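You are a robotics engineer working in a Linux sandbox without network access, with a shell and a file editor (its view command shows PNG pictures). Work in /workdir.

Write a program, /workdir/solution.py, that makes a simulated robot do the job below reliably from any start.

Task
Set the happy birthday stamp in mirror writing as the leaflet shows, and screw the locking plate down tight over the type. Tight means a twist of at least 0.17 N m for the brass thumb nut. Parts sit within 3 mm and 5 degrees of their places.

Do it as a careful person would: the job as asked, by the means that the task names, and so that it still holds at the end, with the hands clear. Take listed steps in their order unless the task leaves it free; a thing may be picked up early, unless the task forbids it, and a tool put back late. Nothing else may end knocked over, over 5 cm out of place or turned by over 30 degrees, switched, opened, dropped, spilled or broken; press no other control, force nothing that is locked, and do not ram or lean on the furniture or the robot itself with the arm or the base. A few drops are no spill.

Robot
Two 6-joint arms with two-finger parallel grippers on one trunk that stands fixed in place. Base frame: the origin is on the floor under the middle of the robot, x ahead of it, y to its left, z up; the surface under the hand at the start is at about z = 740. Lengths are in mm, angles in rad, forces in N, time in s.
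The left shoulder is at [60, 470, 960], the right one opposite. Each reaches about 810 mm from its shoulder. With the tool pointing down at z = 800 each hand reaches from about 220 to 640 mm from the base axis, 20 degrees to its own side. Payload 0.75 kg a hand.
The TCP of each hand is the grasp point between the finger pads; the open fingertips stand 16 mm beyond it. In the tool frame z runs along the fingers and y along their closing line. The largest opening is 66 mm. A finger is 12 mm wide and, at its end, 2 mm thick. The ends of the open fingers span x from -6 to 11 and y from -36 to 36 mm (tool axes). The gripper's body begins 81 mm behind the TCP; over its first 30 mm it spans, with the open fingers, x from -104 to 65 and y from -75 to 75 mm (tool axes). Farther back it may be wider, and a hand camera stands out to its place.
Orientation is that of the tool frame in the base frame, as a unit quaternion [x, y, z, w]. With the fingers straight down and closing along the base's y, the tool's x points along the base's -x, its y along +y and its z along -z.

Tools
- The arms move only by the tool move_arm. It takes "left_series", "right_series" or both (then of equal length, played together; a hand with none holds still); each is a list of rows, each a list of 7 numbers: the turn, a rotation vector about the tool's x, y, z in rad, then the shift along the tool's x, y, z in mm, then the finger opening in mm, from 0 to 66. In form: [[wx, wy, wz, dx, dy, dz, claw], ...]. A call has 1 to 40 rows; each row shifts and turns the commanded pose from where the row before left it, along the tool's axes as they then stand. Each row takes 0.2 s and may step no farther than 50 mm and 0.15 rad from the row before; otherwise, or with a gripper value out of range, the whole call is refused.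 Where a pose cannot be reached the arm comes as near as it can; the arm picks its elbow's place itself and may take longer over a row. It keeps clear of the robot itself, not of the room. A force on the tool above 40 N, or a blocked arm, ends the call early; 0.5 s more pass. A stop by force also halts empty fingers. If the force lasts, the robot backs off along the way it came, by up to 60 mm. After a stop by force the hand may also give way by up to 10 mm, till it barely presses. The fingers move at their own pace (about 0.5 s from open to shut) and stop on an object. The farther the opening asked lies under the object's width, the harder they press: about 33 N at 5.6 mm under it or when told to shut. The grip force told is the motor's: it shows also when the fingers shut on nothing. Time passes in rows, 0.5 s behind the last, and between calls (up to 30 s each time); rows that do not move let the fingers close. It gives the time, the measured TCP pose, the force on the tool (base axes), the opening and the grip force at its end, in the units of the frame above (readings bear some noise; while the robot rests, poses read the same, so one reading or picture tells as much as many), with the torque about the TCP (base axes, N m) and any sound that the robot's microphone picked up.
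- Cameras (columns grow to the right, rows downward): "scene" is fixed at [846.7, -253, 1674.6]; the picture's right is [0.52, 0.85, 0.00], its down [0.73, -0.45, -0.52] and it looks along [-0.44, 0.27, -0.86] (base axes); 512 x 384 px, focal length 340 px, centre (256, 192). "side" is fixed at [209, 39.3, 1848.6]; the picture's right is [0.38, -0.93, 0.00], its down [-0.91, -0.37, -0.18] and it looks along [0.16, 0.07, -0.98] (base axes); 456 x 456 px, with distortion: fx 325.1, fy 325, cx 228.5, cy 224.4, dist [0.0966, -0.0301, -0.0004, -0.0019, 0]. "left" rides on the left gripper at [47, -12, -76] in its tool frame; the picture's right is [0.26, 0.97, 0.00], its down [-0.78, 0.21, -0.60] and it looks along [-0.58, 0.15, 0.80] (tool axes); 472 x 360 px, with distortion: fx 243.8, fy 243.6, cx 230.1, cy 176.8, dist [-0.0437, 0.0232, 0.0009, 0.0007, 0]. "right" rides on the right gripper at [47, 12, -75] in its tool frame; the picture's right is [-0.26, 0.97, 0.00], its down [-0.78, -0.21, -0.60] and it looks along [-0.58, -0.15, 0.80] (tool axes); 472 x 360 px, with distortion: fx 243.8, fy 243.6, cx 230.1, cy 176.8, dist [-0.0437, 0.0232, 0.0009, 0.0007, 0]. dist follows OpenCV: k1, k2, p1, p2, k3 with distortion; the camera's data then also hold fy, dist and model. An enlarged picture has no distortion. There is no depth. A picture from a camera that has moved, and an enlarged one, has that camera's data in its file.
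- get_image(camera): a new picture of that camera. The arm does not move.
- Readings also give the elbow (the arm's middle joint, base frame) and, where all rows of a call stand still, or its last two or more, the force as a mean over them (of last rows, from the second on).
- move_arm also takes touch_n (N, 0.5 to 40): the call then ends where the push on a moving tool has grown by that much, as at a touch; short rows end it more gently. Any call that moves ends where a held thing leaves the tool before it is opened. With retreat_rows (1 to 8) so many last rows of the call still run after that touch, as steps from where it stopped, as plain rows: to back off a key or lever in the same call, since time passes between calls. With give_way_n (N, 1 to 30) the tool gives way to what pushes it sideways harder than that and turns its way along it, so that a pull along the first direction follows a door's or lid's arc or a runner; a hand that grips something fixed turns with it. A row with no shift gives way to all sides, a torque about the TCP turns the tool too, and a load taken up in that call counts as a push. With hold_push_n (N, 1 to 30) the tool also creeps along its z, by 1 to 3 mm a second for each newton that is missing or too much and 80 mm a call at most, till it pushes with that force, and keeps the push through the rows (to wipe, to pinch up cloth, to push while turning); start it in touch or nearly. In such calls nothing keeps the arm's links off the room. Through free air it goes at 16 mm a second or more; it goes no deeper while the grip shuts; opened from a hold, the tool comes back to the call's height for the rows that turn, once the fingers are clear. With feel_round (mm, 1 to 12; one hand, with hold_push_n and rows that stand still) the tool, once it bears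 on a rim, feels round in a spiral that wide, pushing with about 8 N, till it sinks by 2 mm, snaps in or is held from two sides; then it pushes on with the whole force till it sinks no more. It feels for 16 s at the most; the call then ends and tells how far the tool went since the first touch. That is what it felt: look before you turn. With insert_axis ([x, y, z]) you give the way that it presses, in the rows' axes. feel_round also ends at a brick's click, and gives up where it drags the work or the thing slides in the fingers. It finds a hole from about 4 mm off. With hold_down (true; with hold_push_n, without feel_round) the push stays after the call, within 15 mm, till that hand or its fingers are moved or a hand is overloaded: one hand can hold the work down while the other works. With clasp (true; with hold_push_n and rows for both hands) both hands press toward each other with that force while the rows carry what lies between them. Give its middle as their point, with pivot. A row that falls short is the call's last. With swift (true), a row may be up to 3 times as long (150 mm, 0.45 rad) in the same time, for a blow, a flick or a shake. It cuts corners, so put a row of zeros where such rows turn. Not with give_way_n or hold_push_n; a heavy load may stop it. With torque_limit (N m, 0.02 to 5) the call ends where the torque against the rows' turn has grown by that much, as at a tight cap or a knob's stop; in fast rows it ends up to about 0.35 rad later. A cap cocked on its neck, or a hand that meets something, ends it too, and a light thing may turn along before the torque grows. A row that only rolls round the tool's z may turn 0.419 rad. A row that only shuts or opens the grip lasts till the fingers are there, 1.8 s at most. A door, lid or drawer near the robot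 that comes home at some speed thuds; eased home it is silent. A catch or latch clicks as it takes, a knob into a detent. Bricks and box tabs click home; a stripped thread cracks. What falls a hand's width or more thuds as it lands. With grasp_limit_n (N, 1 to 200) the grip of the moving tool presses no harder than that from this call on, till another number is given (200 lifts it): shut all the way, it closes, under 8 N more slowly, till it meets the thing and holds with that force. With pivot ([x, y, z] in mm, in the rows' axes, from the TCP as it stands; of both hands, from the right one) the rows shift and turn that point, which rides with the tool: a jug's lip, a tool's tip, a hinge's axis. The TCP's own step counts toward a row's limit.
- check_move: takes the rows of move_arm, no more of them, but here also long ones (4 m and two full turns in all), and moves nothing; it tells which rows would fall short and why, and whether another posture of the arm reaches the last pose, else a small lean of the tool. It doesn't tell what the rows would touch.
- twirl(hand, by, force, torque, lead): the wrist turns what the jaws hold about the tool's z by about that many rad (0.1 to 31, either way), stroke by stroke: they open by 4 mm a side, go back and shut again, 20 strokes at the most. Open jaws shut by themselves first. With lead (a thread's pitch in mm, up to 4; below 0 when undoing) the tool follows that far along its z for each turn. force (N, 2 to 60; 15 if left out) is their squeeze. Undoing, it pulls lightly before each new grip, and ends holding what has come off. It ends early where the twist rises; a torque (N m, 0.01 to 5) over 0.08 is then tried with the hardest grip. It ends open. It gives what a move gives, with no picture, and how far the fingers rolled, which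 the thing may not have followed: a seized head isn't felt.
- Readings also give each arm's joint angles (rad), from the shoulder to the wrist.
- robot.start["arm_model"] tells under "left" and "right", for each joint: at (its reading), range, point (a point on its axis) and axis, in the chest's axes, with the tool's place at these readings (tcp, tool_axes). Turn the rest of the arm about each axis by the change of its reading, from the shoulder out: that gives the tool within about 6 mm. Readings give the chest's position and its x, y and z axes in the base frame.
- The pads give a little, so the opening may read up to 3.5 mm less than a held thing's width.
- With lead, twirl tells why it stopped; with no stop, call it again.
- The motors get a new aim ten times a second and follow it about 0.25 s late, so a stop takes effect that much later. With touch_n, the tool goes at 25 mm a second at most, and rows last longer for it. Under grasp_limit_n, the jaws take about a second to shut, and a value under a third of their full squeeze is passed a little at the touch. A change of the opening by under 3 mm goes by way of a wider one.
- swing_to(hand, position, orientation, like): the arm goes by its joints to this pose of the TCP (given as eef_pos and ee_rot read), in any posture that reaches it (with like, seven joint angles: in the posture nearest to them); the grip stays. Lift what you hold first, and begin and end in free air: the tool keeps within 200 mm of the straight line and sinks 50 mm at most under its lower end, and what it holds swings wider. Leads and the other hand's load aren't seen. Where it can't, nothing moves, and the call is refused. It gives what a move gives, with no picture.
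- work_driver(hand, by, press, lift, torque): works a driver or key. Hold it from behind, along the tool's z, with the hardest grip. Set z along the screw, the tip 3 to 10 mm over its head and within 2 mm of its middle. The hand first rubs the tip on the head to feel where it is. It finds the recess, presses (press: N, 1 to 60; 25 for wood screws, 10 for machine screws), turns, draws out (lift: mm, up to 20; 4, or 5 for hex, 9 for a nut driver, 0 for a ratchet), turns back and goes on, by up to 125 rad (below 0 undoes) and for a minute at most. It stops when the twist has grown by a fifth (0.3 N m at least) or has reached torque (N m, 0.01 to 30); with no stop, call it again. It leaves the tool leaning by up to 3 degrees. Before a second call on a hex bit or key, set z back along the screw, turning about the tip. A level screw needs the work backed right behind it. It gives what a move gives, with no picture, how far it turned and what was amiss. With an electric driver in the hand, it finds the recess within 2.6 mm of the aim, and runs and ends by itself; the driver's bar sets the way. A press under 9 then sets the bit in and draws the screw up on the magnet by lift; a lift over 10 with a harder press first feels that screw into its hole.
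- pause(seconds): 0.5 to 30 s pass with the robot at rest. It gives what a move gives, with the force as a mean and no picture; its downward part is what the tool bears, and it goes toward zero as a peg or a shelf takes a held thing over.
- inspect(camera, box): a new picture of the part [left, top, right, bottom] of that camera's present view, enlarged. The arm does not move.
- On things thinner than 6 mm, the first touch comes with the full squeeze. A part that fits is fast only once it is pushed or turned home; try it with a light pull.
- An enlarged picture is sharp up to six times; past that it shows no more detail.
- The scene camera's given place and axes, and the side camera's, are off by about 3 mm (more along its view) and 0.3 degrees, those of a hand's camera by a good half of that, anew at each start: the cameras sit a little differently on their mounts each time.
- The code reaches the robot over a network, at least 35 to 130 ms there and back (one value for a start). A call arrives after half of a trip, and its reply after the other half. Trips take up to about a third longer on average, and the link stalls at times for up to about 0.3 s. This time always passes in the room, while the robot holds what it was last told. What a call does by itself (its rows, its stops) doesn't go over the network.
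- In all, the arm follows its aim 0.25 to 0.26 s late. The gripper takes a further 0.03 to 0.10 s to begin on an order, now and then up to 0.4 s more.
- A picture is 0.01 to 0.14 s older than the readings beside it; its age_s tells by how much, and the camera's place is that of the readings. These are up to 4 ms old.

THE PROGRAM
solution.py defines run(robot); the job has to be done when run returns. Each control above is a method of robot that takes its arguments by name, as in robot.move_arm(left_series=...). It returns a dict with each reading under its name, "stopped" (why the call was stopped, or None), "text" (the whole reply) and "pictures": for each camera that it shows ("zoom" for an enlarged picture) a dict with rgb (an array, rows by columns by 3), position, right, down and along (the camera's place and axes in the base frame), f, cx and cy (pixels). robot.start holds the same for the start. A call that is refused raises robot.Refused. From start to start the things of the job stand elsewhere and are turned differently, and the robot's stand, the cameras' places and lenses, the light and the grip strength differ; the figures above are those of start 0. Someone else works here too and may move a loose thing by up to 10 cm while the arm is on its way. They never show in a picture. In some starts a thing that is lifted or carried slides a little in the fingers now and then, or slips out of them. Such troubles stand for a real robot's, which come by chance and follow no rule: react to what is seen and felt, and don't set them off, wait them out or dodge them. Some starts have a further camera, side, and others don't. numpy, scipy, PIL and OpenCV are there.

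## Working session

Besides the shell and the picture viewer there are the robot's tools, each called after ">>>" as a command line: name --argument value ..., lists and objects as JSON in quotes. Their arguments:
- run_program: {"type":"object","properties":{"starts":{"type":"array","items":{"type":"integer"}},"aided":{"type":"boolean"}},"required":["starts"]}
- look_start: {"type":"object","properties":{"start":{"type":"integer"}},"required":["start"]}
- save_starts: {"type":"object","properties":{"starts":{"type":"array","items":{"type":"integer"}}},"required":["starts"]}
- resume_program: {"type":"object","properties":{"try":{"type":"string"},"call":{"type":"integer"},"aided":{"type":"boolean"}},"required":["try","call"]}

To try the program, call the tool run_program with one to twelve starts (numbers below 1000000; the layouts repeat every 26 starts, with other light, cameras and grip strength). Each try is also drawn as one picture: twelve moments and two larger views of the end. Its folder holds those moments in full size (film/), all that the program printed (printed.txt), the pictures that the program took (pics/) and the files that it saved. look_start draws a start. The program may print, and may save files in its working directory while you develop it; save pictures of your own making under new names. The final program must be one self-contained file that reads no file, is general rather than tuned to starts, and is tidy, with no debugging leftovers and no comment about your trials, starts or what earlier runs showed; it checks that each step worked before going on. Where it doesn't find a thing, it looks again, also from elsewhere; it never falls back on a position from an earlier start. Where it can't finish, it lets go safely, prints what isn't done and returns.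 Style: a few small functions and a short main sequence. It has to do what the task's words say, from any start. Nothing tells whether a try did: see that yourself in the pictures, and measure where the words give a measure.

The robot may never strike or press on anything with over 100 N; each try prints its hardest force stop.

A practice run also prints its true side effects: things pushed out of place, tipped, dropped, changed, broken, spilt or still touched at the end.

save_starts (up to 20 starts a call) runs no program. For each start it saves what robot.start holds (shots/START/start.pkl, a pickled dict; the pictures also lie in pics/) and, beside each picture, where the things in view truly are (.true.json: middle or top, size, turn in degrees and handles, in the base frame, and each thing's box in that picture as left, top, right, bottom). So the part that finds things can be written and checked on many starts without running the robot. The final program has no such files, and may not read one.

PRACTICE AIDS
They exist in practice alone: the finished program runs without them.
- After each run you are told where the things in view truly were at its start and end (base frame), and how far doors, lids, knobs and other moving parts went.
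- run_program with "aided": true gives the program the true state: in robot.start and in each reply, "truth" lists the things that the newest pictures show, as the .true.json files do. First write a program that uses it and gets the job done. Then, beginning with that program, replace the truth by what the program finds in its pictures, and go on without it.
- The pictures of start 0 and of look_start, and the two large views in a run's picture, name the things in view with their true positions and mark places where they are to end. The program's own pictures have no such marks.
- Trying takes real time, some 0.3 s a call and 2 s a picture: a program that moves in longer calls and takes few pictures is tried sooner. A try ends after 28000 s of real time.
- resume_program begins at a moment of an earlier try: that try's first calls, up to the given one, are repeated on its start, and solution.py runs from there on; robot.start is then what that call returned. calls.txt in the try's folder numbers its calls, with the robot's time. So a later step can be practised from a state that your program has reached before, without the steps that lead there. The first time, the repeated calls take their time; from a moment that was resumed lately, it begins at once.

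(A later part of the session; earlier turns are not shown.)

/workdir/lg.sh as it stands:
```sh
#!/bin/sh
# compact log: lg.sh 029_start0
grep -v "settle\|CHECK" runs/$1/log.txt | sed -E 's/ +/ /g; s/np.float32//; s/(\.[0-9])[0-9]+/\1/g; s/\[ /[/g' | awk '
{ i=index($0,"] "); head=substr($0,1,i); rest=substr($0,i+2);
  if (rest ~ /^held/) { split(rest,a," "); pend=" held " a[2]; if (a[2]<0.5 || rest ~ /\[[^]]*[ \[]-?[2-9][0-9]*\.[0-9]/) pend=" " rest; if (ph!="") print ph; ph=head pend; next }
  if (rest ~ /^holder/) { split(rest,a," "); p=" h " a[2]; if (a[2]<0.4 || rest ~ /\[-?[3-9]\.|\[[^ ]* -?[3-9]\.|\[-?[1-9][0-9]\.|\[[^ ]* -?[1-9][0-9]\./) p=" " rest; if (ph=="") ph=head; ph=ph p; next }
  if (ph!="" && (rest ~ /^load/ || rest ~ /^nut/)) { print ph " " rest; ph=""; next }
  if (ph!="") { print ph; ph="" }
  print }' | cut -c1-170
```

View /workdir/v/a.png

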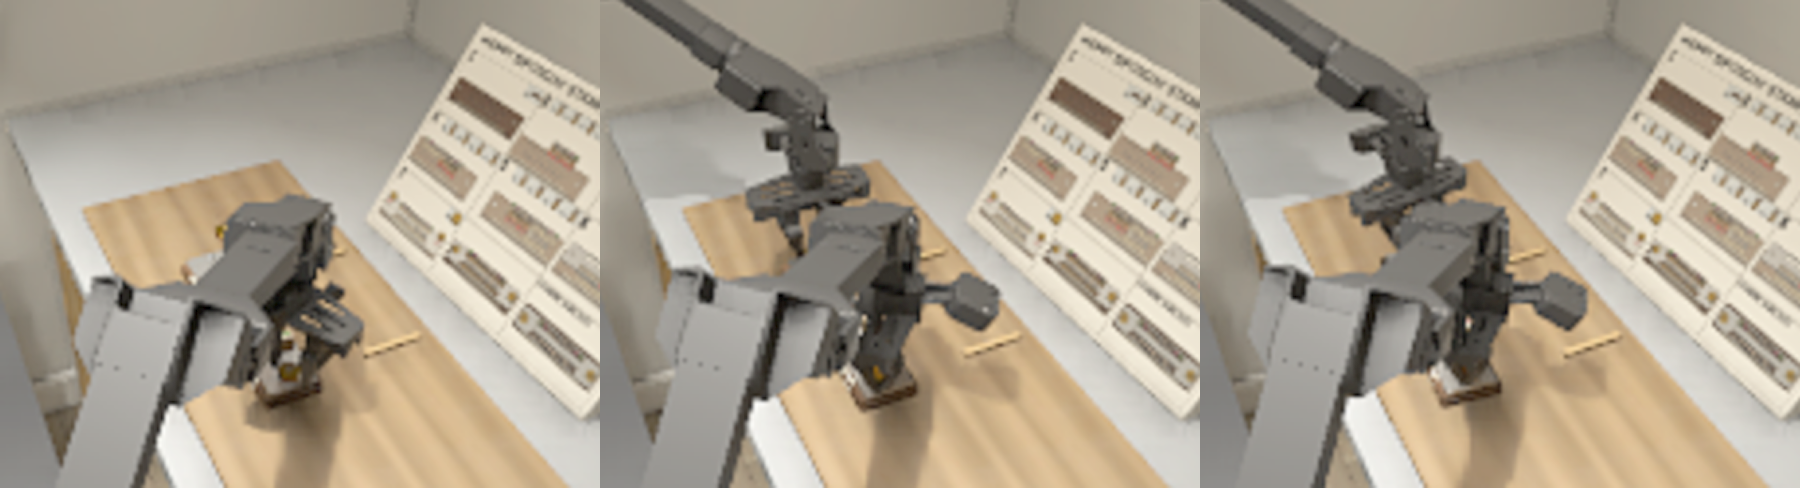

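```bash
cd /workdir && ./lg.sh 035_start5 | cut -c1-150 | awk 'NR<=175' | tail -150
```

```text
[49 t319 c125] held 0.5 h 0.5 load [0.7 1.0 10.3 0.4 0.1 -0.0]
[50 t323 c127] held 0.4 [0.1 -0.1 0.1 0.0 0.1 -0.0] 13.8 h 0.5 load [-0.0 0.5 0.3 0.2 0.8 -0.3]
[51 t327 c130] h 0.6
[52 t327 c130] SET A 0.5 [0.1 -0.2 -0.7 -0.3 -0.3 0.4] 0.9 A
[52 t327 c130] plan H [544. -278. 765.] right 1.4 True tilt 1.1 275
[53 t333 c132] hover 0.6 [-2.0 -0.8 3.7 -0.5 0.6 -1.6 ]
[53 t339 c137] held 0.4 [-0.8 0.0 0.2 0.0 1.2 -0.2] 13.9
[54 t345 c139] held 0.4 [0.5 -0.3 -1.4 -0.2 0.2 -0.3] 13.9 h 0.5 load [3.8 -1.0 44.0 0.1 0.5 -0.2]
[55 t347 c141] held 0.3 [0.0 0.0 -0.0 -0.0 0.2 -0.0] 13.9 h 0.5 load [1.8 0.0 7.5 -0.2 0.2 -0.1]
[56 t352 c143] held 0.5 h 0.5 load [-2.4 -0.3 0.4 -0.1 2.5 -0.0]
[57 t356 c146] held 0.4 [0.1 0.0 -0.1 -0.0 0.1 -0.1] 13.9 h 0.5 load [-1. 0.8 7.4 -0.0 0.0 0.5]
[58 t360 c148] held 0.4 [0.0 0.0 -0.0 -0.0 -0.1 -0.0] 13.9 h 0.5 load [-1.6 -0.1 0.5 -0.1 -0.1 -0.3]
[59 t363 c151] h 0.5
[60 t363 c151] SET H 0.6 [0.4 -0.3 1.5 -0.9 -0.5 1.0] 0.9 H
[60 t363 c151] plan flower [331. -135. 766.] right 1.4 True tilt 0.4 275
[61 t372 c153] hover 0.6 [-2.3 -0.3 0.9 -0.4 0.5 0.5]
[61 t378 c158] held 0.4 [0.6 -0.2 -2.8 0.1 -0.3 -0.8] 14.0
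[62 t386 c160] held 0.4 [0.2 -0.1 -0.1 0.0 -0.5 -0.1] 14.0 h 0.5 load [3.3 -2.1 42.1 -0.2 -0.6 -0.2]
[63 t388 c162] held 0.4 [-0.1 0. 0.1 -0.1 -0.0 -0. ] 14.0 h 0.5 load [2.5 -2.4 5.8 -0.4 -0.4 0.4]
[64 t393 c164] held 0.4 [-0.0 0.0 0.0 -0.0 -0.1 0.0] 13.9 h 0.5 load [0.2 0.0 0.0 -0.0 -0.0 0.0]
[65 t396 c167] h 0.5
[66 t396 c167] SET flower 0.6 [0.0 0.4 1.6 0.5 -0.7 0.6] 0.8 flower
[66 t396 c167] plan leaf [483. -41. 768.] right 3.1 True tilt 9.9 264
[67 t404 c169] hover 0.6 [0.2 -0.2 -1.5 0.1 -0.9 -1.1]
[67 t410 c174] held 0.5
[68 t413 c176] held 0.5 h 0.5 load [-4.7 2.8 35.8 0.9 0.6 0.3]
[69 t415 c178] held 0.5 h 0.5 load [-3.2 0.8 6.5 -0.0 0.2 0.0]
[70 t419 c180] held 0.4 [0.1 0.0 0.1 -0.0 -0.2 0.0] 13.9 h 0.5 load [0.4 -0.1 0.7 -0.3 -0.6 0.3]
[71 t423 c183] h 0.5
[72 t423 c183] SET leaf 0.6 [1.5 -0.3 1.8 0.0 -0.4 -0.2] 0.7 leaf
[72 t423 c183] plan P [325. 214. 764.] left 2.3 True tilt 9.3 265
[73 t431 c186] hover 0.6 [-0.2 1.2 0.4 0.7 -0.7 -0.5]
[73 t437 c191] held 0.5
[74 t441 c193] held 0.6 h 0.7 load [-0.5 2.0 45.5 -0.0 0.2 0.0]
[75 t443 c195] held 0.6 h 0.6 load [-0.3 0.7 10.7 -0.1 -0.1 -0.1]
[76 t448 c197] held 0.6 h 0.7 load [0.7 0.4 0.1 -0.0 -0.4 -0.5 ]
[77 t451 c200] h 0.7
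[78 t451 c200] SET P 0.7 [-0.1 0.5 0.7 0.5 0.2 0.4] 0.9 P
[78 t451 c200] plan Y [291. -112. 767.] right 6.0 True tilt 10.1 389
[79 t461 c203] hover 0.6 [-0.4 0.5 -3.3 -0.3 -1.4 -1.6]
[79 t467 c208] held 0.5
[80 t475 c209] resync 40 [-0.4 -21.3 38.1 1.5 -22.4 -5.4]
[80 t477 c212] held 0.5 h 0.6 load [-1.9 0.5 42.4 0.1 -0.8 -0.5]
[81 t480 c214] held 0.5 h 0.5 load [0.1 -1.1 5.5 -0.1 -0.2 -0.0]
[82 t484 c216] held 0.5 h 0.5 load [-0.2 -0.0 -0.3 -0.1 -0.2 0.3]
[83 t488 c219] h 0.5
[84 t488 c219] SET Y 0.5 [0.2 -0.3 1.0 0.5 0.7 1.3] 0.9 Y
[84 t488 c219] plan flower [469. 92. 763.] left 1.4 True tilt 0.5 398
[85 t499 c222] hover 0.6 [-0.9 0.5 2.4 -0.5 1.1 -0.2]
[85 t505 c227] held 0.6
[86 t514 c229] held 0.6 h 0.7 load [-1.8 1.9 47.2 0.1 0.5 0.7]
[87 t516 c231] held 0.6 h 0.7 load [0.1 -1.2 9.2 0.3 -0.1 0.0]
[88 t521 c233] held 0.5 h 0.7 load [-0.4 0.2 -0.1 0.4 0.3 -0.5]
[89 t524 c236] h 0.7
[90 t524 c236] SET flower 0.7 [-0.5 -0.0 -0.4 -0.6 0.4 -1.1] 0.8 flower
[90 t524 c236] plan None [251. 239. 749.] left 27.4 False tilt 22.1 16
[91 t536 c238] hover 0.4 [0.0 -2.0 2.0 -1.2 0.6 1.7]
[91 t541 c242] held 0.6 [-0.3 1.6 -0.2 2.6 0.3 0.1] 12.7
[92 t541 c242] rest 0 1.2
[92 t550 c244] held 0.5
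[92 t550 c244] rest 0 1.2
[92 t553 c245] put [0.3 -1.2 -2.0 -0.0 -0.1 -0.0]
[93 t557 c249] hover 0.5 [0.3 -1.8 -1.3 0.5 0.2 1.7]
[93 t557 c249] plan None [377. 356. 742.] left 28.6 False tilt 9.9 227
[94 t563 c251] hover 0.6 [-4.7 -2.1 -0.5 -1.0 0.0 0.4 ]
[94 t569 c256] held 0.6
[95 t569 c256] rest 0 0.1
[95 t572 c258] held 0.6
[95 t572 c258] rest 0 0.1
[95 t574 c259] put [0.1 -2.1 -3.1 0.0 -0.0 0.0]
[96 t579 c263] hover 0.6 [1.1 -2.4 -2.3 -0.6 -0.2 1.4]
[96 t579 c263] plan None [307. 146. 755.] left 16.4 False tilt 49.7 434
[97 t587 c265] hover 0.6 [0.1 0.2 0.5 0.0 0.2 -1.8 ]
[97 t587 c265] plan None [307. 78. 757.] left 17.2 False tilt 38.5 35
[98 t597 c267] hover 0.5 [0.4 -0.6 -1.0 0.7 -0.3 1.5]
[98 t602 c271] held 0.6 [-0.2 2.1 -0.9 -0.4 -0.1 0.3] 12.6
[99 t602 c271] rest 0 4.2
[99 t609 c273] held 0.6
[99 t609 c273] rest 0 4.2
[99 t611 c274] put [-0.2 -3.2 -0.9 -0.2 -0.3 -0.1]
[100 t616 c278] hover 0.6 [0.5 -3.4 -0.8 -0.6 -1.3 0.6]
[100 t616 c278] plan None [307. 76. 764.] left 8.0 False tilt 1.5 273
[101 t622 c280] hover 0.6 [-1.4 0.1 1.0 1.1 1.5 -1.2]
[101 t622 c280] plan leaf [306. 76. 765.] left 1.4 True tilt 0.5 274
[102 t624 c282] hover 0.6 [0.3 -0.3 0.0 0.0 0.3 0.5]
[102 t631 c287] held 0.6
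[103 t634 c289] held 0.6 h 0.7 load [-0.6 -0.1 44.4 0.3 0.0 -0.5]
[104 t636 c291] held 0.5 h 0.6 load [-0.4 -0.6 7.8 -0.1 0.2 0.0]
[105 t641 c293] held 0.5 h 0.6 load [0.2 0.3 -0.9 0.1 0.0 -0.0]
[106 t644 c296] h 0.6
[107 t644 c296] SET leaf 0.7 [-1.0 0.1 0.6 0.8 0.5 0.5] 0.8 leaf
[107 t644 c296] plan T [467. -337. 769.] right 0.0 True tilt 0.9 273
[108 t655 c299] hover 0.6 [-2.8 -0.6 -1.4 0.3 -0.4 -0.0]
[108 t661 c304] held 0.5 [1.0 -0.4 -2.2 -0.4 0.7 -0.3] 14.0
[109 t668 c306] held 0.4 [0.4 -0.2 -0.5 -0.1 -0.4 -0.3] 14.0 h 0.5 load [1.0 -0.9 44.1 0.0 -0.4 -0.3]
[110 t672 c308] held 0.4 [-0.3 0.0 0.0 -0.0 0.2 -0. ] 14.0 h 0.6 load [0.1 -0.4 9.3 0.0 0.2 0.2]
[111 t676 c310] held 0.4 [0. 0.0 0.0 0.0 -0.1 0. ] 14.0 h 0.6 load [0.8 -0.0 -1.3 -0.3 -0.5 -0.1 ]
[112 t680 c313] h 0.5
[113 t680 c313] SET T 0.6 [0.0 0.2 -0.3 0.1 0.2 -0.1] 0.9 T
[113 t680 c313] plan R [397. 378. 754.] left 5.9 True tilt 11.1 269
[114 t692 c316] hover 0.7 [-0.4 0.0 1.7 0.1 0.5 4.8]
[114 t698 c321] held 0.7
[115 t702 c322] resync 40 [1.7 3.0 -24.3 -3.3 19.3 2.4]
[115 t705 c325] held 0.6 h 0.6 load [1.9 -3.2 38.4 -0.3 0.6 -0.4]
[116 t708 c327] held 0.6 h 0.6 load [2.0 0.0 11.5 -0.0 0.1 -0.4]
[117 t713 c329] held 0.6 h 0.5 load [0.7 0.3 0.2 -0.2 0.5 0.1]
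[118 t716 c332] h 0.6
[119 t716 c332] SET R 0.6 [-0.1 0.4 1.2 0.8 -0.1 0.2] 0.8 R
[119 t716 c332] plan I [273. -400. 759.] right 1.5 True tilt 9.9 264
[120 t728 c335] hover 0.6 [1.3 0.1 -0.9 -0.9 -1.1 -1.3]
[120 t734 c339] held 0.4 [1.1 -0.1 -1.0 -0.2 -0.1 0.1] 13.9
[121 t737 c341] held 0.5 h 0.5 load [-3.9 0.2 42.6 -0.3 1.1 -0.3]
[122 t740 c343] held 0.5 h 0.5 load [-2. -0.2 8.1 0.0 0.6 0.1]
[123 t745 c345] held 0.5 h 0.5 load [-0.4 -0.3 0.5 0.2 -0.0 0.1 ]
[124 t748 c348] h 0.4
[125 t748 c348] SET I 0.6 [0.4 -0. 1.1 -0.1 0.5 0.9] 0.9 I
[125 t748 c348] plan B [581. -183. 766.] right 3.9 True tilt 0.8 397
[126 t756 c350] hover 0.6 [-0.1 -0.1 1.1 2.0 -0.6 -2.0]
[126 t762 c354] held 0.4 [-1.0 0.2 -1.0 -0.0 0.9 -0.1 ] 14.0
[127 t769 c356] held 0.4 [-0.0 0.4 -0.6 0.4 -0.3 -0.3] 14.0 h 0.4 load [3.9 -1.4 39.4 0.4 -0.4 -0.4]
[128 t772 c358] held 0.4 [-0.0 -0.0 0.0 0.1 -0.1 -0.0] 14.0 h 0.5 load [2.0 -0.2 6.4 0.1 -0.2 0.2]
[129 t777 c360] held 0.4 [0.3 -0.0 -0.0 0.0 -0.3 0. ] 14.0 h 0.5 load [-0.3 0.6 -0.6 0.0 -0.2 -0.1]
[130 t781 c363] h 0.4
[131 t781 c363] SET B 0.6 [-1.5 0.1 -0.9 -0.5 0.3 1.1] 0.9 B
[131 t781 c363] look round visit
[132 t785 c365] look round comb
[132 t796 c370] witness [362. 104. 759.]
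[132 t796 c370] witness 0.2 T161 0.2 N89 0.2 N92 [392. 104. 759.]
[132 t796 c370] witness 0.2 N91 0.0 T167 [421. 105. 759.]
[132 t796 c370] witness [451. 105. 759.]
[132 t796 c370] witness [363. 75. 759.]
[132 t796 c370] witness 0.1 T175 0.1 T175 0.2 T162 0.1 T89 0.1 N92 [392. 75. 759.]
[132 t796 c370] witness [422. 75. 759.]
[132 t796 c370] witness [451. 75. 759.]
[132 t796 c370] witness [363. 45. 759.]
[132 t796 c370] witness 0.2 T98 0.3 T5 0.1 T95 0.2 T98 0.3 T7 [392. 46. 759.]
[132 t796 c370] witness [451. 46. 759.]
[132 t796 c370] witness [363. 16. 759.]
[132 t796 c370] witness 0.2 T90 0.3 T95 0.1 T99 0.3 T8 [393. 16. 759.]
[132 t796 c370] witness [451. 17. 759.]
[132 t796 c370] witness [363. -14. 759.]
[132 t796 c370] witness 0.2 T163 0.2 T151 0.3 T139 0.1 T90 0.2 T18 0.1 N91 [393. -13. 759.]
[132 t796 c370] witness [452. -13. 759.]
[134 t834 c372] resync 40 [-0.4 -15.7 37.9 -0.4 -22.9 3.1]
[134 t838 c377] witness [363. -23. 759.]
[134 t838 c377] witness [451. -22. 759.]
[134 t838 c377] witness [363. -52. 759.]
[134 t838 c377] witness [451. -52. 759.]
[134 t838 c377] witness [363. -82. 759.]
[134 t838 c377] witness [451. -81. 759.]
```

```bash
cd /workdir && grep survey runs/035_start5/log.txt; ./lg.sh 035_start5 | cut -c1-150 | awk 'NR>175' | grep -v "witness \[" | head -170
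```

```text
[38 t256 c93] survey 19 plate[539, -12, 759]0 I[273, -400, 759]1 T[467, -337, 769]1 B[581, -183, 766]1 H[544, -278, 765]1 Y[332, -296, 765]1 A[330, -234, 766]1 Y[291, -112, 767]0 flower[331, -135, 766]0 nut[294, -33, 755]0 P[486, -94, 760]0 leaf[483, -41, 768]1 R[397, 378, 754]1 None[377, 356, 742]90 A[588, 160, 765]0 P[325, 214, 764]1 None[251, 239, 749]98 nut[341, 40, 753]0 flower[469, 92, 763]1
[136 t838 c377] plan None [388. 45. 806.] left 8.0 False tilt 6.6 273
[137 t876 c380] hover 0.2 [5.3 -3.9 6.0 -0.2 -1.2 0.6]
[138 t876 c380] look round visit
[139 t881 c382] look round comb
[139 t884 c383] resync 40 [-0.8 -16.7 30.3 1.9 -13.8 -9.3 ]
[139 t888 c388] witness 0.1 T165 0.0 T159 0.0 T163 0.2 N89 0.2 N91 [392. 104. 759.]
[139 t888 c388] witness 0.2 N90 0.2 N90 [421. 105. 759.]
[139 t888 c388] witness 0.1 T178 0.2 N90 0.1 T94 0.1 T155 0.1 T175 [392. 75. 759.]
[139 t888 c388] witness 0.4 T174 0.2 T95 0.2 T90 0.4 T174 0.2 T21 0.2 T97 [392. 46. 759.]
[139 t888 c388] witness 0.2 T166 0.2 T163 0.1 T95 0.1 T94 0.2 T14 0.1 T99 [393. -13. 759.]
[143 t928 c393] plan None [389. 27. 780.] left 40.7 False tilt 28.9 8
[144 t966 c396] hover 0.3 [-1.8 3.4 2.7 0.3 -0.1 0.1]
[144 t972 c400] missed 0.0
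[144 t975 c402] resync 15 [0.6 -50.7 -26. 2.5 13.2 8.7]
[144 t976 c403] look round visit
[145 t978 c405] look round comb
[145 t995 c409] witness 0.2 N94 0.2 N94 [421. 105. 759.]
[145 t995 c409] witness 0.1 T157 [451. 105. 759.]
[145 t995 c409] witness 0.2 T95 0.1 T99 0.3 T95 0.3 T2 [392. 75. 759.]
[145 t995 c409] witness 0.5 T1 0.5 T1 0.3 T5 [422. 75. 759.]
[145 t995 c409] witness 0.1 T157 [451. 75. 759.]
[145 t995 c409] witness 0.3 T173 0.2 T2 0.2 T94 [392. 46. 759.]
[145 t995 c409] witness 0.2 T4 0.3 T1 0.3 T2 [451. 46. 759.]
[145 t995 c409] witness 0.3 T2 0.2 T3 [393. -13. 759.]
[147 t1035 c414] witness 0.1 T164 0.2 N89 [422. -111. 759.]
[147 t1035 c414] witness 0.1 T170 [393. -140. 759.]
[149 t1035 c414] plan None [397. -3. 777.] right 22.7 False tilt 11.4 163
[150 t1072 c416] hover 0.6 [0.2 -2.6 -1.0 -0.6 0.4 0.0]
[150 t1072 c416] plan None [396. 36. 813.] left 155.1 False tilt 36.9 118
[150 t1072 c416] plan None [399. 62. 806.] left 8.0 False tilt 1.7 396
[151 t1088 c419] hover 0.3 [-2.8 5.8 7.3 0.3 0.7 -0.4]
[152 t1088 c419] plan None [396. 36. 813.] left 30.5 False tilt 36.9 118
[153 t1102 c421] hover 0.2 [3.4 -10.1 4.5 0.4 0.6 0.2]
[154 t1102 c421] plan leaf [433. 71. 777.] left 8.0 False tilt 1.3 273
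[155 t1125 c424] hover 0.6 [-0.6 -0.7 0.6 -0.5 0.8 -0.1]
[155 t1131 c429] held 0.6 [3.0 -0.3 -1.4 0.1 -3.0 -0.4] 13.9
[156 t1131 c429] rest 0 0.0
[156 t1136 c431] held 0.6
[156 t1136 c431] rest 0 0.0
[156 t1138 c432] put [-0.9 0.3 -0.5 -0.0 0.0 -0.1 ]
[157 t1142 c436] hover 0.6 [-0.8 1.4 -1.6 0.0 -0.0 0.1]
[157 t1142 c436] plan T [400. -3. 776.] right 17.3 False tilt 2.0 161
[158 t1154 c439] hover 0.6 [-0.6 -0.5 2.4 -0.6 -0.3 0.5 ]
[158 t1160 c443] missed 0.0
[158 t1162 c445] plan leaf [337. 0. 763.] right 8.0 False tilt 0.1 51
[159 t1168 c447] hover 0.6 [0.1 0.9 1.9 -0.6 -0.2 -1.7]
[159 t1174 c452] held 0.3 [-0.8 -0.9 -2.4 -0.5 0.8 -0.2] 12.9
[160 t1174 c452] rest 0 0.0
[160 t1176 c454] held 0.2 [-0.3 0.0 0.1 0.1 0.1 -0.0] 12.9
[160 t1176 c454] rest 0 0.0
[160 t1179 c455] put [-1.1 -1.2 0.5 -0.1 0.1 0.2]
[161 t1183 c459] hover 0.6 [-1.6 0.0 0.8 -1.1 0.2 -1.2]
[161 t1183 c459] plan leaf [337. -1. 766.] right 8.0 False tilt 1.1 51
[162 t1186 c461] hover 0.6 [0.2 -0.6 -1.8 0.7 0.3 0.9]
[162 t1193 c466] held 0.4 [-0.5 -0.3 -0.4 -0.3 0.5 -0.2] 12.7
[163 t1193 c466] rest 0 0.0
[163 t1195 c468] held 0.4 [-0.0 -0.0 -0.0 -0.0 0.1 -0.0] 12.7
[163 t1195 c468] rest 0 0.0
[163 t1197 c469] put [-0.6 -1.6 -1.4 -0.4 0.1 -0.1]
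[164 t1201 c473] hover 0.6 [-0.2 -0.6 0.2 -0.6 -0.1 -2.4]
[164 t1201 c473] plan leaf [338. -2. 765.] right 8.0 False tilt 0.6 51
[165 t1205 c475] hover 0.6 [0.5 0.1 -0.2 0.0 -0.8 1.9]
[165 t1211 c480] held 0.4 [-0.5 -0.4 -1.4 -0.1 0.5 0.0] 12.8
[166 t1211 c480] rest 0 0.0
[166 t1213 c482] held 0.4 [-0.0 -0.0 -0.0 0. 0.0 -0.0] 12.8
[166 t1213 c482] rest 0 0.0
[166 t1216 c483] put [0.4 -2.4 -2.3 -0.4 0.1 -0.1]
[167 t1220 c487] hover 0.6 [1.3 -1.2 0.1 -0.6 -0.6 -0.4]
[167 t1220 c487] plan leaf [339. -2. 765.] right 8.0 False tilt 0.9 51
[168 t1223 c489] hover 0.6 [0.6 -0.5 -0.8 0.3 -0.7 0.6]
[168 t1229 c493] held 0.4 [-0.3 -0.6 -1.5 -0.3 -0.0 -1.0] 13.0
[169 t1229 c493] rest 0 0.0
[169 t1230 c495] held 0.4 [-0.0 0.0 0.0 0.0 0.0 -0.1] 13.0
[169 t1230 c495] rest 0 0.0
[169 t1233 c496] put [-1.0 -0.2 -1.9 -0.0 0.1 0.0]
[170 t1237 c500] hover 0.6 [-0.3 0.6 -0.2 -0.7 0.6 -0.3]
[170 t1237 c500] plan leaf [338. -0. 765.] right 8.0 False tilt 1.0 51
[171 t1240 c502] hover 0.6 [-0.0 0.0 -0.0 0.2 0.0 0.4]
[171 t1247 c507] held 0.4 [-0.3 -0.0 -0.7 0.1 -0.3 -0.6] 12.7
[172 t1247 c507] rest 0 0.0
[172 t1248 c509] held 0.4 [-0.0 -0.0 -0.0 0.0 -0.0 -0.0] 12.7
[172 t1248 c509] rest 0 0.0
[172 t1251 c510] put [-0.6 -0.4 -1.6 -0. 0.1 0.0]
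[173 t1255 c514] hover 0.6 [-1.8 0.2 0.1 -1.1 0.5 -0.5]
[173 t1255 c514] plan leaf [336. -1. 765.] right 8.0 False tilt 1.2 51
[174 t1259 c516] hover 0.6 [0.6 0.1 -0.8 0.3 0.0 1.0]
[174 t1264 c520] held 0.4 [-0.2 -0.2 0.0 -0. -0.3 -0.7] 13.0
[175 t1264 c520] rest 0 0.0
[175 t1266 c522] held 0.4 [-0.0 -0.0 -0.0 0.1 -0.0 -0.0] 13.0
[175 t1266 c522] rest 0 0.0
[175 t1269 c523] put [2.2 -0.2 -1.3 0.1 0.0 -0.3]
[176 t1273 c527] hover 0.6 [2.7 -0.2 -0.1 -0.8 -0.2 -0.7]
[176 t1273 c527] plan leaf [341. -1. 765.] right 8.0 False tilt 0.8 51
[177 t1277 c529] hover 0.6 [0.3 -0.0 -0.7 0.3 -1.3 0.4]
[177 t1282 c533] held 0.4 [-0.4 -1.0 -1.2 0.0 0.1 -0.1] 12.8
[178 t1282 c533] rest 0 0.0
[178 t1284 c535] held 0.4 [-0.0 -0.1 -0.0 -0.2 0.0 -0.0] 12.8
[178 t1284 c535] rest 0 0.0
[178 t1286 c536] put [0.8 -1.1 -1.6 -0.1 0.1 0.0]
[179 t1291 c540] hover 0.6 [0.8 0.7 0.0 -0.6 0.2 0.4]
[179 t1291 c540] plan leaf [339. -0. 765.] right 8.0 False tilt 0.6 51
[180 t1294 c542] hover 0.6 [-0.1 0.1 0.0 0.1 -0.1 0.6]
[180 t1300 c547] held 0.2 [-0.0 -0.1 -1.3 0.5 -0.1 -0.5 ] 12.9
[181 t1300 c547] rest 0 0.0
[181 t1302 c549] held 0.2 [0.1 0.1 -0.2 0.1 0.1 -0.0] 12.9
[181 t1302 c549] rest 0 0.0
[181 t1305 c550] put [0.3 0.0 0.1 -0.1 0.0 0.4]
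[182 t1309 c554] hover 0.6 [-0.0 -2.3 -0.3 -1.1 0.4 -2.1 ]
[182 t1309 c554] plan leaf [338. -3. 764.] right 8.0 False tilt 1.2 51
[183 t1312 c556] hover 0.6 [0.0 0.5 -1.0 0.8 -0.9 1.8]
[183 t1318 c561] held 0.4 [-0.4 -0.9 -0.4 -0.3 0.2 -0.4] 12.8
[184 t1318 c561] rest 0 0.0
[184 t1320 c563] held 0.4 [-0.0 -0.0 -0.0 0.0 0.1 -0.0] 12.8
[184 t1320 c563] rest 0 0.0
[184 t1323 c564] put [-1.4 1.0 -1.3 0.3 0.3 0.1]
[185 t1327 c568] hover 0.6 [-0.6 1.1 -0.4 -0.7 -0.8 -0.1]
[185 t1327 c568] plan leaf [337. 0. 764.] right 8.0 False tilt 1.1 273
[186 t1333 c570] hover 0.5 [-0.0 0.0 -2.0 0.7 0.7 1.3]
[186 t1340 c576] held 0.5
[187 t1340 c576] rest 0 0.0
[187 t1342 c578] held 0.4 [-0.0 0.0 0.1 -0.0 -0.0 -0.0] 14.0
[187 t1342 c578] rest 0 0.0
[187 t1344 c579] put [1.4 0.3 -0.4 0.1 -0.0 -0.1]
[188 t1349 c583] hover 0.6 [1.2 -0.5 -0.7 -0.3 -0.3 0.9 ]
[188 t1349 c583] plan leaf [339. -1. 764.] right 8.0 False tilt 0.5 51
[189 t1354 c585] hover 0.6 [-0.5 0.6 1.1 -0.4 0.4 -1.0]
[189 t1360 c589] held 0.4 [-0.2 -0.9 -1.1 -0.3 -0.1 -0.4] 12.8
[190 t1360 c589] rest 0 0.0
[190 t1362 c591] held 0.4 [-0.0 -0.0 0.0 -0.2 -0.0 -0.1] 12.8
[190 t1362 c591] rest 0 0.0
[190 t1364 c592] put [1.4 -1.0 -1.2 0.0 0.1 0.1]
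[191 t1368 c596] hover 0.6 [1.6 -1.1 -1.4 -0.4 -0.1 -1.3]
[191 t1368 c596] GAVEUP the H could not be taken
```

```bash
cd /workdir && for s in 8 4; do echo "=== $s"; ./lg.sh 035_start$s | cut -c1-150 | grep -v "witness \[\|^\[[^]]*\] *held\|^\[[^]]*\] *h 0\|rest 0\|  *line \|stroke\|twist\|stopped\| nut 0\." | awk '!/SET/ || ($6<0.5)' | head -150; done
```

```text
=== 8
[0 t9 c8] seek holder 0.6 [448.6 -23.0 752.6 0.2 1.3 -90.1 ]
[0 t9 c8] seek plate 0.8 [591.3 -15.7 758.5 -0.5 -0.3 90.0]
[0 t9 c8] seek board 0.8 [489.9 -15.8 750.2 -0.0 -0.5 0.0]
[0 t9 c8] seek leaflet 0.8 [675.9 -36.7 751.2 -1.4 -59. -2.2]
[12 t110 c34] cal [452.6 -19.3 749. 0. 0. -90.2] [0.5 0.4 0.5 0.3 0.4 0.2] 12
[32 t212 c76] resync 40 [2.5 -14.0 22.9 -1.8 -10.0 5.0]
[36 t231 c85] doubt [681. 147. 765.]
[38 t240 c89] survey 20 plate[595, -12, 759]0 H[325, -415, 758]0 nut[477, -410, 745]0 A[500, -294, 768]1 I[340, -297, 769]0 B[330, -140, 759]0 T[378, 
[38 t240 c89] plan P [369. 45. 763.] left 3.5 True tilt 19.4 255
[39 t244 c91] hover 0.6 [-0.9 -0.0 1.5 0.1 -0.8 -1.0]
[44 t264 c104] plan A [500. -294. 768.] right 2.0 True tilt 10.3 388
[45 t274 c107] hover 0.6 [1.8 0.8 -0.1 1.2 0.4 -2.0]
[52 t306 c125] plan H [325. -415. 758.] right 1.8 True tilt 9.6 388
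[53 t314 c127] hover 0.6 [0.3 2.0 -0.5 0.4 0.9 -1.8]
[58 t338 c140] plan flower [392. -93. 765.] right 1.4 True tilt 0.5 275
[59 t343 c142] hover 0.6 [-1.5 -2.6 0.4 -0.4 -0.9 0.1]
[65 t369 c158] plan leaf [329. -56. 762.] right 1.4 True tilt 0.4 275
[66 t378 c160] hover 0.6 [-2.2 1.9 2.6 -0.1 1.5 -0.8]
[71 t403 c174] plan P [620. 287. 767.] left 11.9 False tilt 9.7 387
[72 t413 c177] hover 0.6 [-0.3 -0.8 0.3 -0.1 1.1 -0.1]
[73 t425 c184] GONE 0.0
[73 t425 c184] look round visit
[74 t431 c186] look round visit
[75 t438 c188] look round visit
[76 t444 c190] look round visit
[77 t452 c192] look round visit
[78 t459 c194] look round visit
[79 t471 c196] look round comb
[79 t479 c200] witness 0.1 T92 [437. 102. 759.]
[79 t479 c200] witness 0.1 N89 [466. 103. 759.]
[79 t479 c200] witness 0.1 T98 [496. 103. 759.]
[79 t479 c200] witness 0.1 T89 [437. 73. 759.]
[79 t479 c200] witness 0.3 T92 0.1 T100 0.2 T6 0.2 T6 0.2 T99 [437. 43. 759.]
[79 t479 c200] witness 0.2 T98 0.1 T82 0.1 T92 0.1 T70 0.1 T137 0.2 T22 [467. 44. 759.]
[79 t479 c200] witness 0.2 T92 0.1 T4 [438. 14. 759.]
[79 t479 c200] witness 0.2 T98 0.2 T26 0.1 T89 0.2 T5 0.1 T164 [467. 14. 759.]
[79 t479 c200] witness 0.3 T91 0.2 T20 0.2 T156 0.1 N123 0.2 T156 0.1 N71 [438. -15. 759.]
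[81 t520 c205] witness 0.4 T165 0.1 T89 0.3 T9 0.3 T134 0.3 T90 0.2 T158 [437. -24. 759.]
[81 t520 c205] witness 0.4 T171 0.4 T173 0.1 T94 0.3 T90 0.2 N91 0.3 T138 [437. -53. 759.]
[81 t520 c205] witness 0.2 T93 0.2 T90 0.3 T3 0.3 T3 0.1 T95 [438. -82. 759.]
[81 t520 c205] witness 0.1 T176 0.1 T88 0.1 N89 [438. -112. 759.]
[81 t520 c205] witness 0.0 T159 0.1 T159 [438. -141. 759.]
[81 t520 c205] witness 0.1 N93 [467. -141. 759.]
[83 t520 c205] plan None [436. -61. 779.] right 41.8 False tilt 7.4 106
[83 t520 c205] plan H [468. -52. 776.] right 17.9 False tilt 10.0 395
[84 t554 c207] hover 0.6 [2.3 2.2 1.0 0.3 0.4 -0.6]
[85 t566 c214] put [-0.6 1.8 -0.2 0.1 0.1 0.0]
[86 t570 c218] hover 0.6 [-0.0 2.4 0.0 1.0 -0.0 0.2]
[86 t570 c218] plan None [436. -61. 779.] right 42.3 False tilt 7.4 106
[86 t570 c218] plan flower [468. -69. 776.] right 17.1 False tilt 30.0 306
[87 t585 c221] hover 0.6 [1.5 2.4 1.9 2. 0.8 7.8]
[87 t585 c221] plan flower [470. -71. 778.] right 14.9 False tilt 10.9 283
[88 t588 c223] hover 0.6 [-2.9 -0.6 -3.0 -1.0 0.7 1.1]
[89 t601 c231] put [-1.8 1.3 -0.5 -0.0 0.2 0.4 ]
[90 t606 c235] hover 0.6 [0.5 1.1 -0.3 -0.3 0.3 -1.1]
[90 t606 c235] plan None [436. -61. 779.] right 42.4 False tilt 7.4 106
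[91 t611 c237] hover 0.0 [11.4 -5.6 5.4 -0.0 0.0 -0.2]
[92 t611 c237] doubt [416. -25. 759.]
[92 t621 c241] witness 0.2 T164 0.2 T175 0.2 T175 0.3 T1 0.2 T21 0.3 T1 [416. -25. 759.]
[94 t621 c241] plan None [416. -44. 812.] right 8.0 False tilt 1.1 51
[95 t628 c243] hover 0.1 [5.1 3.6 -7.9 -0.4 0.9 -4.4]
[96 t628 c243] doubt [411. -10. 770.]
[96 t643 c244] resync 40 [1.4 12.8 -22.6 -4.2 7.5 2.6]
[96 t647 c249] witness 0.2 T158 0.2 T177 0.2 T2 0.2 T3 0.3 T170 0.2 T24 [412. -9. 759.]
[98 t647 c249] doubt [400. 23. 762.]
[98 t661 c254] witness 0.3 T159 0.1 T171 0.2 T169 0.2 T95 0.3 T91 0.3 T90 [401. 23. 759.]
[100 t661 c254] plan None [412. 13. 770.] left 14.8 False tilt 32.1 237
[101 t671 c256] hover 0.4 [-1.9 -0.2 6.3 0.4 -0.2 -2.7]
[101 t676 c259] missed 1.3
[101 t679 c261] look round visit
[102 t685 c263] doubt [411. 70. 763.]
[102 t706 c267] witness 0.1 N88 [411. 70. 759.]
[104 t706 c267] doubt [386. 81. 747.]
[104 t712 c271] witness 0.2 T174 0.2 T98 0.2 T169 0.2 T89 0.1 N89 [386. 81. 759.]
[106 t712 c271] plan None [362. 33. 757.] left 31.2 False tilt 2.0 449
[107 t724 c273] hover 0.5 [0.3 1.0 0.5 -0.2 -0.8 1.6]
[107 t730 c277] missed 0.0
[107 t734 c279] plan None [410. 9. 768.] left 167.2 False tilt 40.0 11
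[107 t734 c279] look round visit
[108 t743 c281] doubt [404. 15. 760.]
[108 t767 c285] witness 0.2 T159 0.2 T167 0.1 T168 0.2 T96 0.3 T91 0.2 T96 [404. 15. 759.]
[110 t767 c285] doubt [416. 83. 764.]
[110 t774 c289] witness 0.2 N84 0.1 N90 0.1 T177 0.1 T88 0.1 T2 [417. 83. 759.]
[112 t774 c289] doubt [384. 72. 758.]
[112 t781 c293] witness 0.2 T177 0.0 T99 0.2 T92 0.2 T168 0.2 N89 [384. 72. 759.]
[114 t781 c293] plan None [359. 33. 757.] left 30.4 False tilt 0.5 510
[115 t791 c295] hover 0.5 [1.6 -1.0 0.0 -0.5 0.2 0.1]
[115 t796 c299] missed 0.0
[115 t800 c301] plan None [413. 3. 770.] left 17.2 False tilt 41.5 437
[116 t806 c303] hover 0.2 [1.0 0.8 -1.0 -1.0 -0.1 -0.6]
[117 t806 c303] doubt [399. -11. 755.]
[117 t832 c308] witness 0.3 T93 0.2 T176 0.2 T27 0.2 T175 0.3 T2 0.2 N91 [398. -12. 759.]
[119 t832 c308] plan None [398. -17. 787.] right 8.0 False tilt 2.1 51
[120 t839 c310] hover 0.4 [5.9 6.1 -6.1 0.2 0.7 0.5]
[120 t839 c310] plan None [390. -13. 781.] right 8.0 False tilt 1.6 51
[121 t843 c312] hover 0.4 [0.0 -0.7 -1.7 -1.9 -0.1 -0.4]
[121 t847 c314] missed 0.1
[121 t850 c316] look round visit
[122 t852 c318] doubt [347. 31. 764.]
[122 t876 c323] witness 0.5 T92 0.2 T93 0.2 T99 [347. 31. 759.]
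[124 t876 c323] plan None [406. -44. 770.] left 163.7 False tilt 47.1 91
[124 t876 c323] plan None [397. -12. 752.] left 149.6 False tilt 28.8 237
[124 t876 c323] plan None [386. 17. 771.] left 169.3 False tilt 28.0 115
[125 t888 c325] hover 0.4 [0.8 -0.0 3.3 1.1 0.2 1.2]
[125 t894 c329] missed 2.6
[125 t898 c331] plan None [397. -12. 752.] right 29.9 False tilt 11.1 226
[126 t910 c334] hover 0.3 [4.3 0.9 4.0 0.0 -2.4 -1.0]
[126 t916 c338] missed 20.7
[126 t919 c340] plan None [342. 31. 755.] left 27.5 False tilt 8.3 226
[127 t930 c343] hover 0.5 [0.9 0.3 -0.5 -0.9 0.7 1.2]
[128 t935 c347] rest 2 3.9
[128 t939 c349] rest 2 3.9
[128 t941 c350] put [-0.0 -0.4 0.5 0.0 -0.1 -0. ]
[129 t946 c354] hover 0.5 [1.0 -0.7 -0.4 -0.0 -0.5 1.4]
[129 t946 c354] plan None [364. 147. 755.] left 16.1 False tilt 39.4 437
[130 t955 c356] hover 0.7 [-0.4 0.4 3.4 0.6 0.0 -1.7]
[130 t955 c356] plan P [366. 149. 756.] left 19.7 False tilt 39.5 437
[131 t958 c358] hover 0.7 [0.6 0.1 -0.6 -0.0 0.1 -0.0]
[132 t975 c366] put [6.4 1.3 8.3 0.6 -0.7 -0.2]
[133 t981 c370] hover 0.7 [6.8 4.2 -0.1 -0.2 -0.0 -0.1 ]
[133 t981 c370] plan P [368. 191. 765.] left 3.6 True tilt 20.0 256
[134 t988 c372] hover 0.6 [0.6 -0.3 -0.0 0.4 -0.4 -0.4 ]
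[137 t1007 c382] locate holder 0.4 [431.2 -22.4 750.3 0.0 -0.0 -73.6]
[141 t1031 c392] plan H [363. -59. 766.] right 1.8 True tilt 0.4 397
[142 t1043 c395] hover 0.6 [-0.9 -1.0 -2.9 -0.3 0.4 -0.5]
[147 t1063 c408] plan flower [367. -100. 762.] right 4.0 True tilt 0.4 273
[148 t1068 c410] hover 0.6 [-2.3 -1.1 1.3 -0.1 -0.5 0.1]
[153 t1089 c424] plan Y [360. -1. 763.] left 2.5 True tilt 9.5 265
[154 t1099 c427] hover 0.6 [-1.4 -0.9 1.7 0.6 -1.4 0.8]
[159 t1121 c440] plan flower [517. 260. 764.] left 1.6 True tilt 0.4 274
[160 t1127 c442] hover 0.6 [-0.2 0.0 1.9 0.4 -0.4 0.3]
[165 t1148 c455] plan leaf [356. 88. 764.] left 3.0 True tilt 0.4 401
[166 t1153 c457] hover 0.1 [-6.5 6.5 4.3 0.4 -0.0 0.5]
[167 t1153 c457] plan leaf [344. 109. 764.] left 1.4 True tilt 0.5 274
[168 t1169 c459] hover 0.6 [0.4 -0.7 1.1 -0.3 -0.6 0.0]
[175 t1197 c477] plan T [378. -151. 766.] right 0.0 True tilt 0.5 273
[176 t1206 c480] hover 0.6 [-0.3 -2.8 -0.3 -0.5 -0.9 -0.8 ]
[181 t1227 c493] plan R [467. 234. 765.] left 10.3 True tilt 9.9 406
[182 t1237 c496] hover 0.6 [0.2 0.6 0.2 0.2 -1.0 -1.0]
[187 t1258 c510] plan I [340. -297. 769.] right 1.8 True tilt 9.5 388
[188 t1267 c513] hover 0.6 [1.9 3.2 0.7 1.2 1.4 -1.3]
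[202 t1317 c549] put [-0.9 -0.6 0.5 -0.1 0.1 -0.0]
[203 t1321 c553] hover 0.6 [-1.1 -0.8 -0.8 0.6 -0.3 0.5 ]
[203 t1321 c553] plan I [363. -31. 764.] right 1.4 True tilt 0.7 397
[204 t1324 c555] hover 0.6 [-0.4 0.6 0.8 -0.2 0.3 0.0]
[209 t1342 c568] plan B [330. -140. 759.] right 1.4 True tilt 0.4 397
[210 t1349 c570] hover 0.5 [1.4 1.9 3.6 -0.5 -2.0 -2.4]
[215 t1372 c584] plan None [517. 352. 748.] left 27.1 False tilt 0.2 229
[216 t1384 c587] hover 0.5 [0.4 0.2 1.0 0.1 1.6 1.5]
[217 t1397 c595] put [-0.1 1.1 1.5 0.3 -0.3 0.2]
=== 4
[0 t8 c8] seek holder 0.6 [463.3 35.3 749.9 -0.0 0.2 -90.1]
[0 t8 c8] seek plate 0.8 [596.4 35.1 758.7 -0.4 -0.5 90.0]
[0 t8 c8] seek board 0.8 [494.9 35.3 750.5 0.0 -0.7 0.0]
[0 t8 c8] seek leaflet 0.8 [692.0 20.9 749.7 -1.7 -59.6 -3.0]
[12 t107 c34] cal [468.8 34.6 749. 0. 0. -90.0] [0.4 0.2 0.4 0.3 0.3 0.3] 12
[28 t202 c68] resync 40 [0.1 -12.0 34.4 -2.9 -12.0 3.6]
[36 t256 c85] survey 20 plate[602, 34, 759]0 A[355, -388, 759]1 None[413, -344, 752]98 Y[489, -343, 757]1 H[536, -273, 768]0 I[641, -140, 763]0 nut[53
[36 t256 c85] plan P [400. 365. 764.] left 1.8 True tilt 9.8 264
[37 t260 c87] hover 0.7 [1.3 -0.2 1.1 0.2 -0.8 0.4]
[38 t271 c93] resync 40 [-0.5 26.8 -50.4 -2.8 26.0 7.1]
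[42 t283 c103] plan A [511. 373. 763.] left 7.8 True tilt 9.6 266
[43 t291 c105] hover 0.7 [-0.3 0.5 3.0 -0.1 -0.7 -1.3]
[44 t303 c110] resync 40 [-3.0 -22.0 28.1 -1.6 -21.8 -1.1]
[49 t316 c122] plan H [415. 417. 753.] left 14.8 True tilt 19.8 415
[50 t321 c124] hover 0.6 [0.4 -1.4 1.9 0.6 -0.0 0.3]
[55 t344 c138] plan flower [347. 140. 763.] left 14.1 True tilt 20.6 383
[56 t351 c140] hover 0.7 [-0.4 0.0 1.0 -0.1 -0.6 0.5]
[57 t360 c146] resync 40 [0.2 -27.7 33.9 0.9 -25.7 -10.0]
[61 t373 c156] plan leaf [414. 250. 762.] left 10.4 False tilt 0.0 159
[62 t378 c158] hover 0.7 [-1.7 0.6 2.8 -0.3 -0.1 -0.8]
[63 t390 c165] put [-0.5 0.3 -1.6 -0.3 -0.2 -0.3]
[64 t394 c169] hover 0.6 [-0.6 0.4 -0.6 0.4 0.8 1.3]
[64 t394 c169] plan leaf [370. 4. 764.] right 2.4 True tilt 9.1 264
[65 t406 c172] hover 0.6 [2.5 1.8 1.6 0.2 -1.9 -0.7]
[70 t426 c187] plan P [409. 16. 759.] left 3.7 True tilt 9.7 265
[70 t436 c189] resync 40 [-1.4 -16.9 36.7 -1.4 -17. 0.5]
[71 t438 c192] hover 0.6 [-1.9 -0.8 5.2 0.2 -0.7 -2.5]
[76 t460 c206] plan Y [437. -153. 762.] right 9.9 False tilt 0.2 273
[77 t471 c209] hover 0.5 [-0.8 0.1 4.0 -0.7 -0.2 -2.7 ]
[78 t481 c217] put [-1.6 0.2 4.2 0.1 0.3 -0.1]
[79 t485 c221] hover 0.6 [-1.3 -0.1 0.2 -0.6 -0.7 -0.0]
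[79 t485 c221] plan Y [370. 6. 765.] left 1.9 True tilt 10.7 265
[80 t495 c224] hover 0.7 [3.1 1.2 -0.1 1.2 -0.0 0.2]
[86 t515 c240] plan flower [452. 463. 759.] left 1.4 True tilt 0.3 398
[87 t520 c242] hover 0.6 [0.0 -0.1 -1.7 -0.0 -0.0 0.2]
[92 t542 c256] plan leaf [545. 246. 764.] left 1.4 True tilt 0.9 274
[93 t546 c258] hover 0.7 [0.4 -0.7 1.1 -0.3 -1.0 4.0]
[98 t568 c271] plan T [654. -29. 762.] right 28.5 False tilt 50.0 364
[98 t579 c273] resync 40 [1.3 -2.4 3.1 25.8 2.4 -24.0]
[99 t581 c276] hover 0.5 [1.1 -0.1 -1. -0.1 0.9 -0.9]
[100 t592 c283] put [-0.2 1.4 0.6 0.3 0.3 -0.0]
[101 t597 c287] hover 0.5 [-1.4 0.4 0.1 0.3 0.9 3.0]
[101 t597 c287] plan T [371. 6. 765.] left 0.4 True tilt 9.1 264
[102 t606 c290] hover 0.7 [4.3 -0.2 -1.3 -0. -1.3 -0.3]
[107 t625 c304] plan R [538. 5. 765.] right 9.6 True tilt 30.1 370
[108 t635 c307] hover 0.6 [-0.1 0.0 -1.8 0.4 1.1 0.4]
[113 t656 c321] plan I [641. -140. 763.] right 8.7 True tilt 30.3 250
[114 t659 c323] hover 0.6 [0.0 1.5 0.1 0.5 -1.8 -1.7]
[119 t679 c337] plan None [413. -344. 752.] right 17.1 False tilt 38.4 35
[120 t688 c339] hover 0.4 [0.3 -0.3 3.4 -0.3 -0.0 -2.2]
[121 t703 c347] put [0.3 -0.6 0.8 -0.5 0.1 0.1]
[122 t708 c351] hover 0.5 [-0.6 2.1 0.8 -0.6 1.2 -2.1]
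[122 t708 c351] plan None [372. -47. 766.] right 8.0 False tilt 1.4 273
[123 t714 c353] hover 0.5 [0.3 -4.4 -0.8 0.5 -0.6 2.4]
[123 t714 c353] plan B [370. -43. 765.] right 1.4 True tilt 9.3 387
[124 t716 c355] hover 0.5 [-0.3 -0.2 0.6 -0.0 0.8 -2.8]
[129 t737 c368] plan H [536. -273. 768.] right 9.4 True tilt 19.6 383
[130 t743 c370] hover 0.6 [0.3 0.6 -2.6 0.0 1.0 0.9]
[135 t767 c384] plan D [307. 246. 758.] left 2.0 True tilt 0.3 398
[136 t776 c387] hover 0.7 [-0.5 0.5 -2.4 -0.1 -0.1 -0.4]
[141 t799 c401] plan A [355. -388. 759.] right 9.4 False tilt 0.5 273
[142 t809 c404] hover 0.6 [0.8 -0.0 -0.1 -1.1 -0.9 -0.5]
[143 t819 c412] GONE 0.0
[143 t819 c412] look round visit
[144 t823 c414] plan A [392. -342. 757.] right 9.4 False tilt 0.6 273
[145 t832 c416] hover 0.6 [0.4 -0.3 -0.0 -0.3 -1.0 -0.7]
[146 t844 c424] put [0.3 0.3 0.2 0.2 0.1 -0.3]
[147 t848 c428] hover 0.6 [0.4 0.6 1.2 -0.5 -0.6 -0.0]
[147 t848 c428] plan A [371. 4. 766.] left 1.4 True tilt 0.7 398
[148 t858 c431] hover 0.7 [3.6 -0.8 -1.8 1.0 0.4 -0.5]
[153 t877 c445] plan Y [489. -343. 757.] right 9.4 False tilt 0.5 159
[154 t888 c448] hover 0.5 [0.2 0.7 0.1 2.0 -0.1 -1.3]
[155 t903 c456] put [0.4 -0.1 0.1 0.2 -0.0 -0.0]
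[156 t907 c460] hover 0.6 [0.3 -0.6 0.3 0.7 -0.7 -1.1]
[156 t907 c460] plan Y [370. 6. 765.] left 1.4 True tilt 1.0 274
[157 t919 c463] hover 0.7 [-0.5 2.5 -0.9 -0.9 1.2 1.4]
[164 t958 c482] plan plate [602. 34. 759.] left 23.9 False tilt 23.2 322
[165 t972 c485] hover 0.8 [0.9 3.3 1.0 -1.4 0.7 -0.2]
[165 t978 c490] put [-1.5 -0.1 -1.4 0.3 0.1 -0.0]
[166 t983 c494] hover 0.8 [-2.1 0.9 1.7 -1.5 0.8 -0.5]
[166 t983 c494] plan plate [585. 47. 761.] left 6.0 True tilt 35.8 122
[167 t985 c496] hover 0.8 [-1.6 -0.5 0.8 0.9 -0.2 0.2]
[177 t1027 c527] plan nut [531. -141. 755.] right 0.6 True tilt 0.2 120
[178 t1037 c530] hover 0.5 [-0.5 0.0 0.0 0.4 -0.2 0.7]
[191 t1181 c580] plan nut [358. 53. 754.] left 0.0 True tilt 0.2 40
[192 t1190 c583] hover 0.6 [-0.1 0.7 1.3 1.5 0.1 -0.8]
[208 t1294 c642] holder 0.1 [-9.7 19.1 0.8 -0.1 -0.0 6.1]
[210 t1298 c644] locate holder 0.6 [502.0 15.4 749.7 -0.5 -0.9 -79.3]
[210 t1307 c646] holder 0.6 [-3.5 -0.9 0.2 -0.0 -0.2 0.3]
[211 t1307 c646] look round visit
[212 t1310 c648] look round visit
[213 t1316 c650] look round visit
[214 t1322 c652] look round visit
[215 t1333 c654] look round visit
[216 t1343 c656] look round visit
[217 t1350 c658] look round comb
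[217 t1362 c662] witness 0.4 N2 0.4 N177 [499. 112. 759.]
[219 t1400 c664] resync 40 [0.9 -16.3 33.2 3.5 -8.9 -0.0]
[221 t1404 c669] plan nut [504. 118. 783.] left 0.3 True tilt 1.8 260
[222 t1443 c672] hover 0.6 [1.8 -2.1 -1.2 -2.1 -0.0 -0.1]
[234 t1567 c724] stud right 23.4 -2.5 1
[234 t1588 c734] stud right 23.2 2.1 120
[234 t1598 c739] stud left 23.8 -2.3 360
[253 t1739 c851] probe right [29, 31, 25, 27, 22, 24, 18]
[254 t1751 c862] probe left [13, 25, 22, 25, 25, 24, 29]
```

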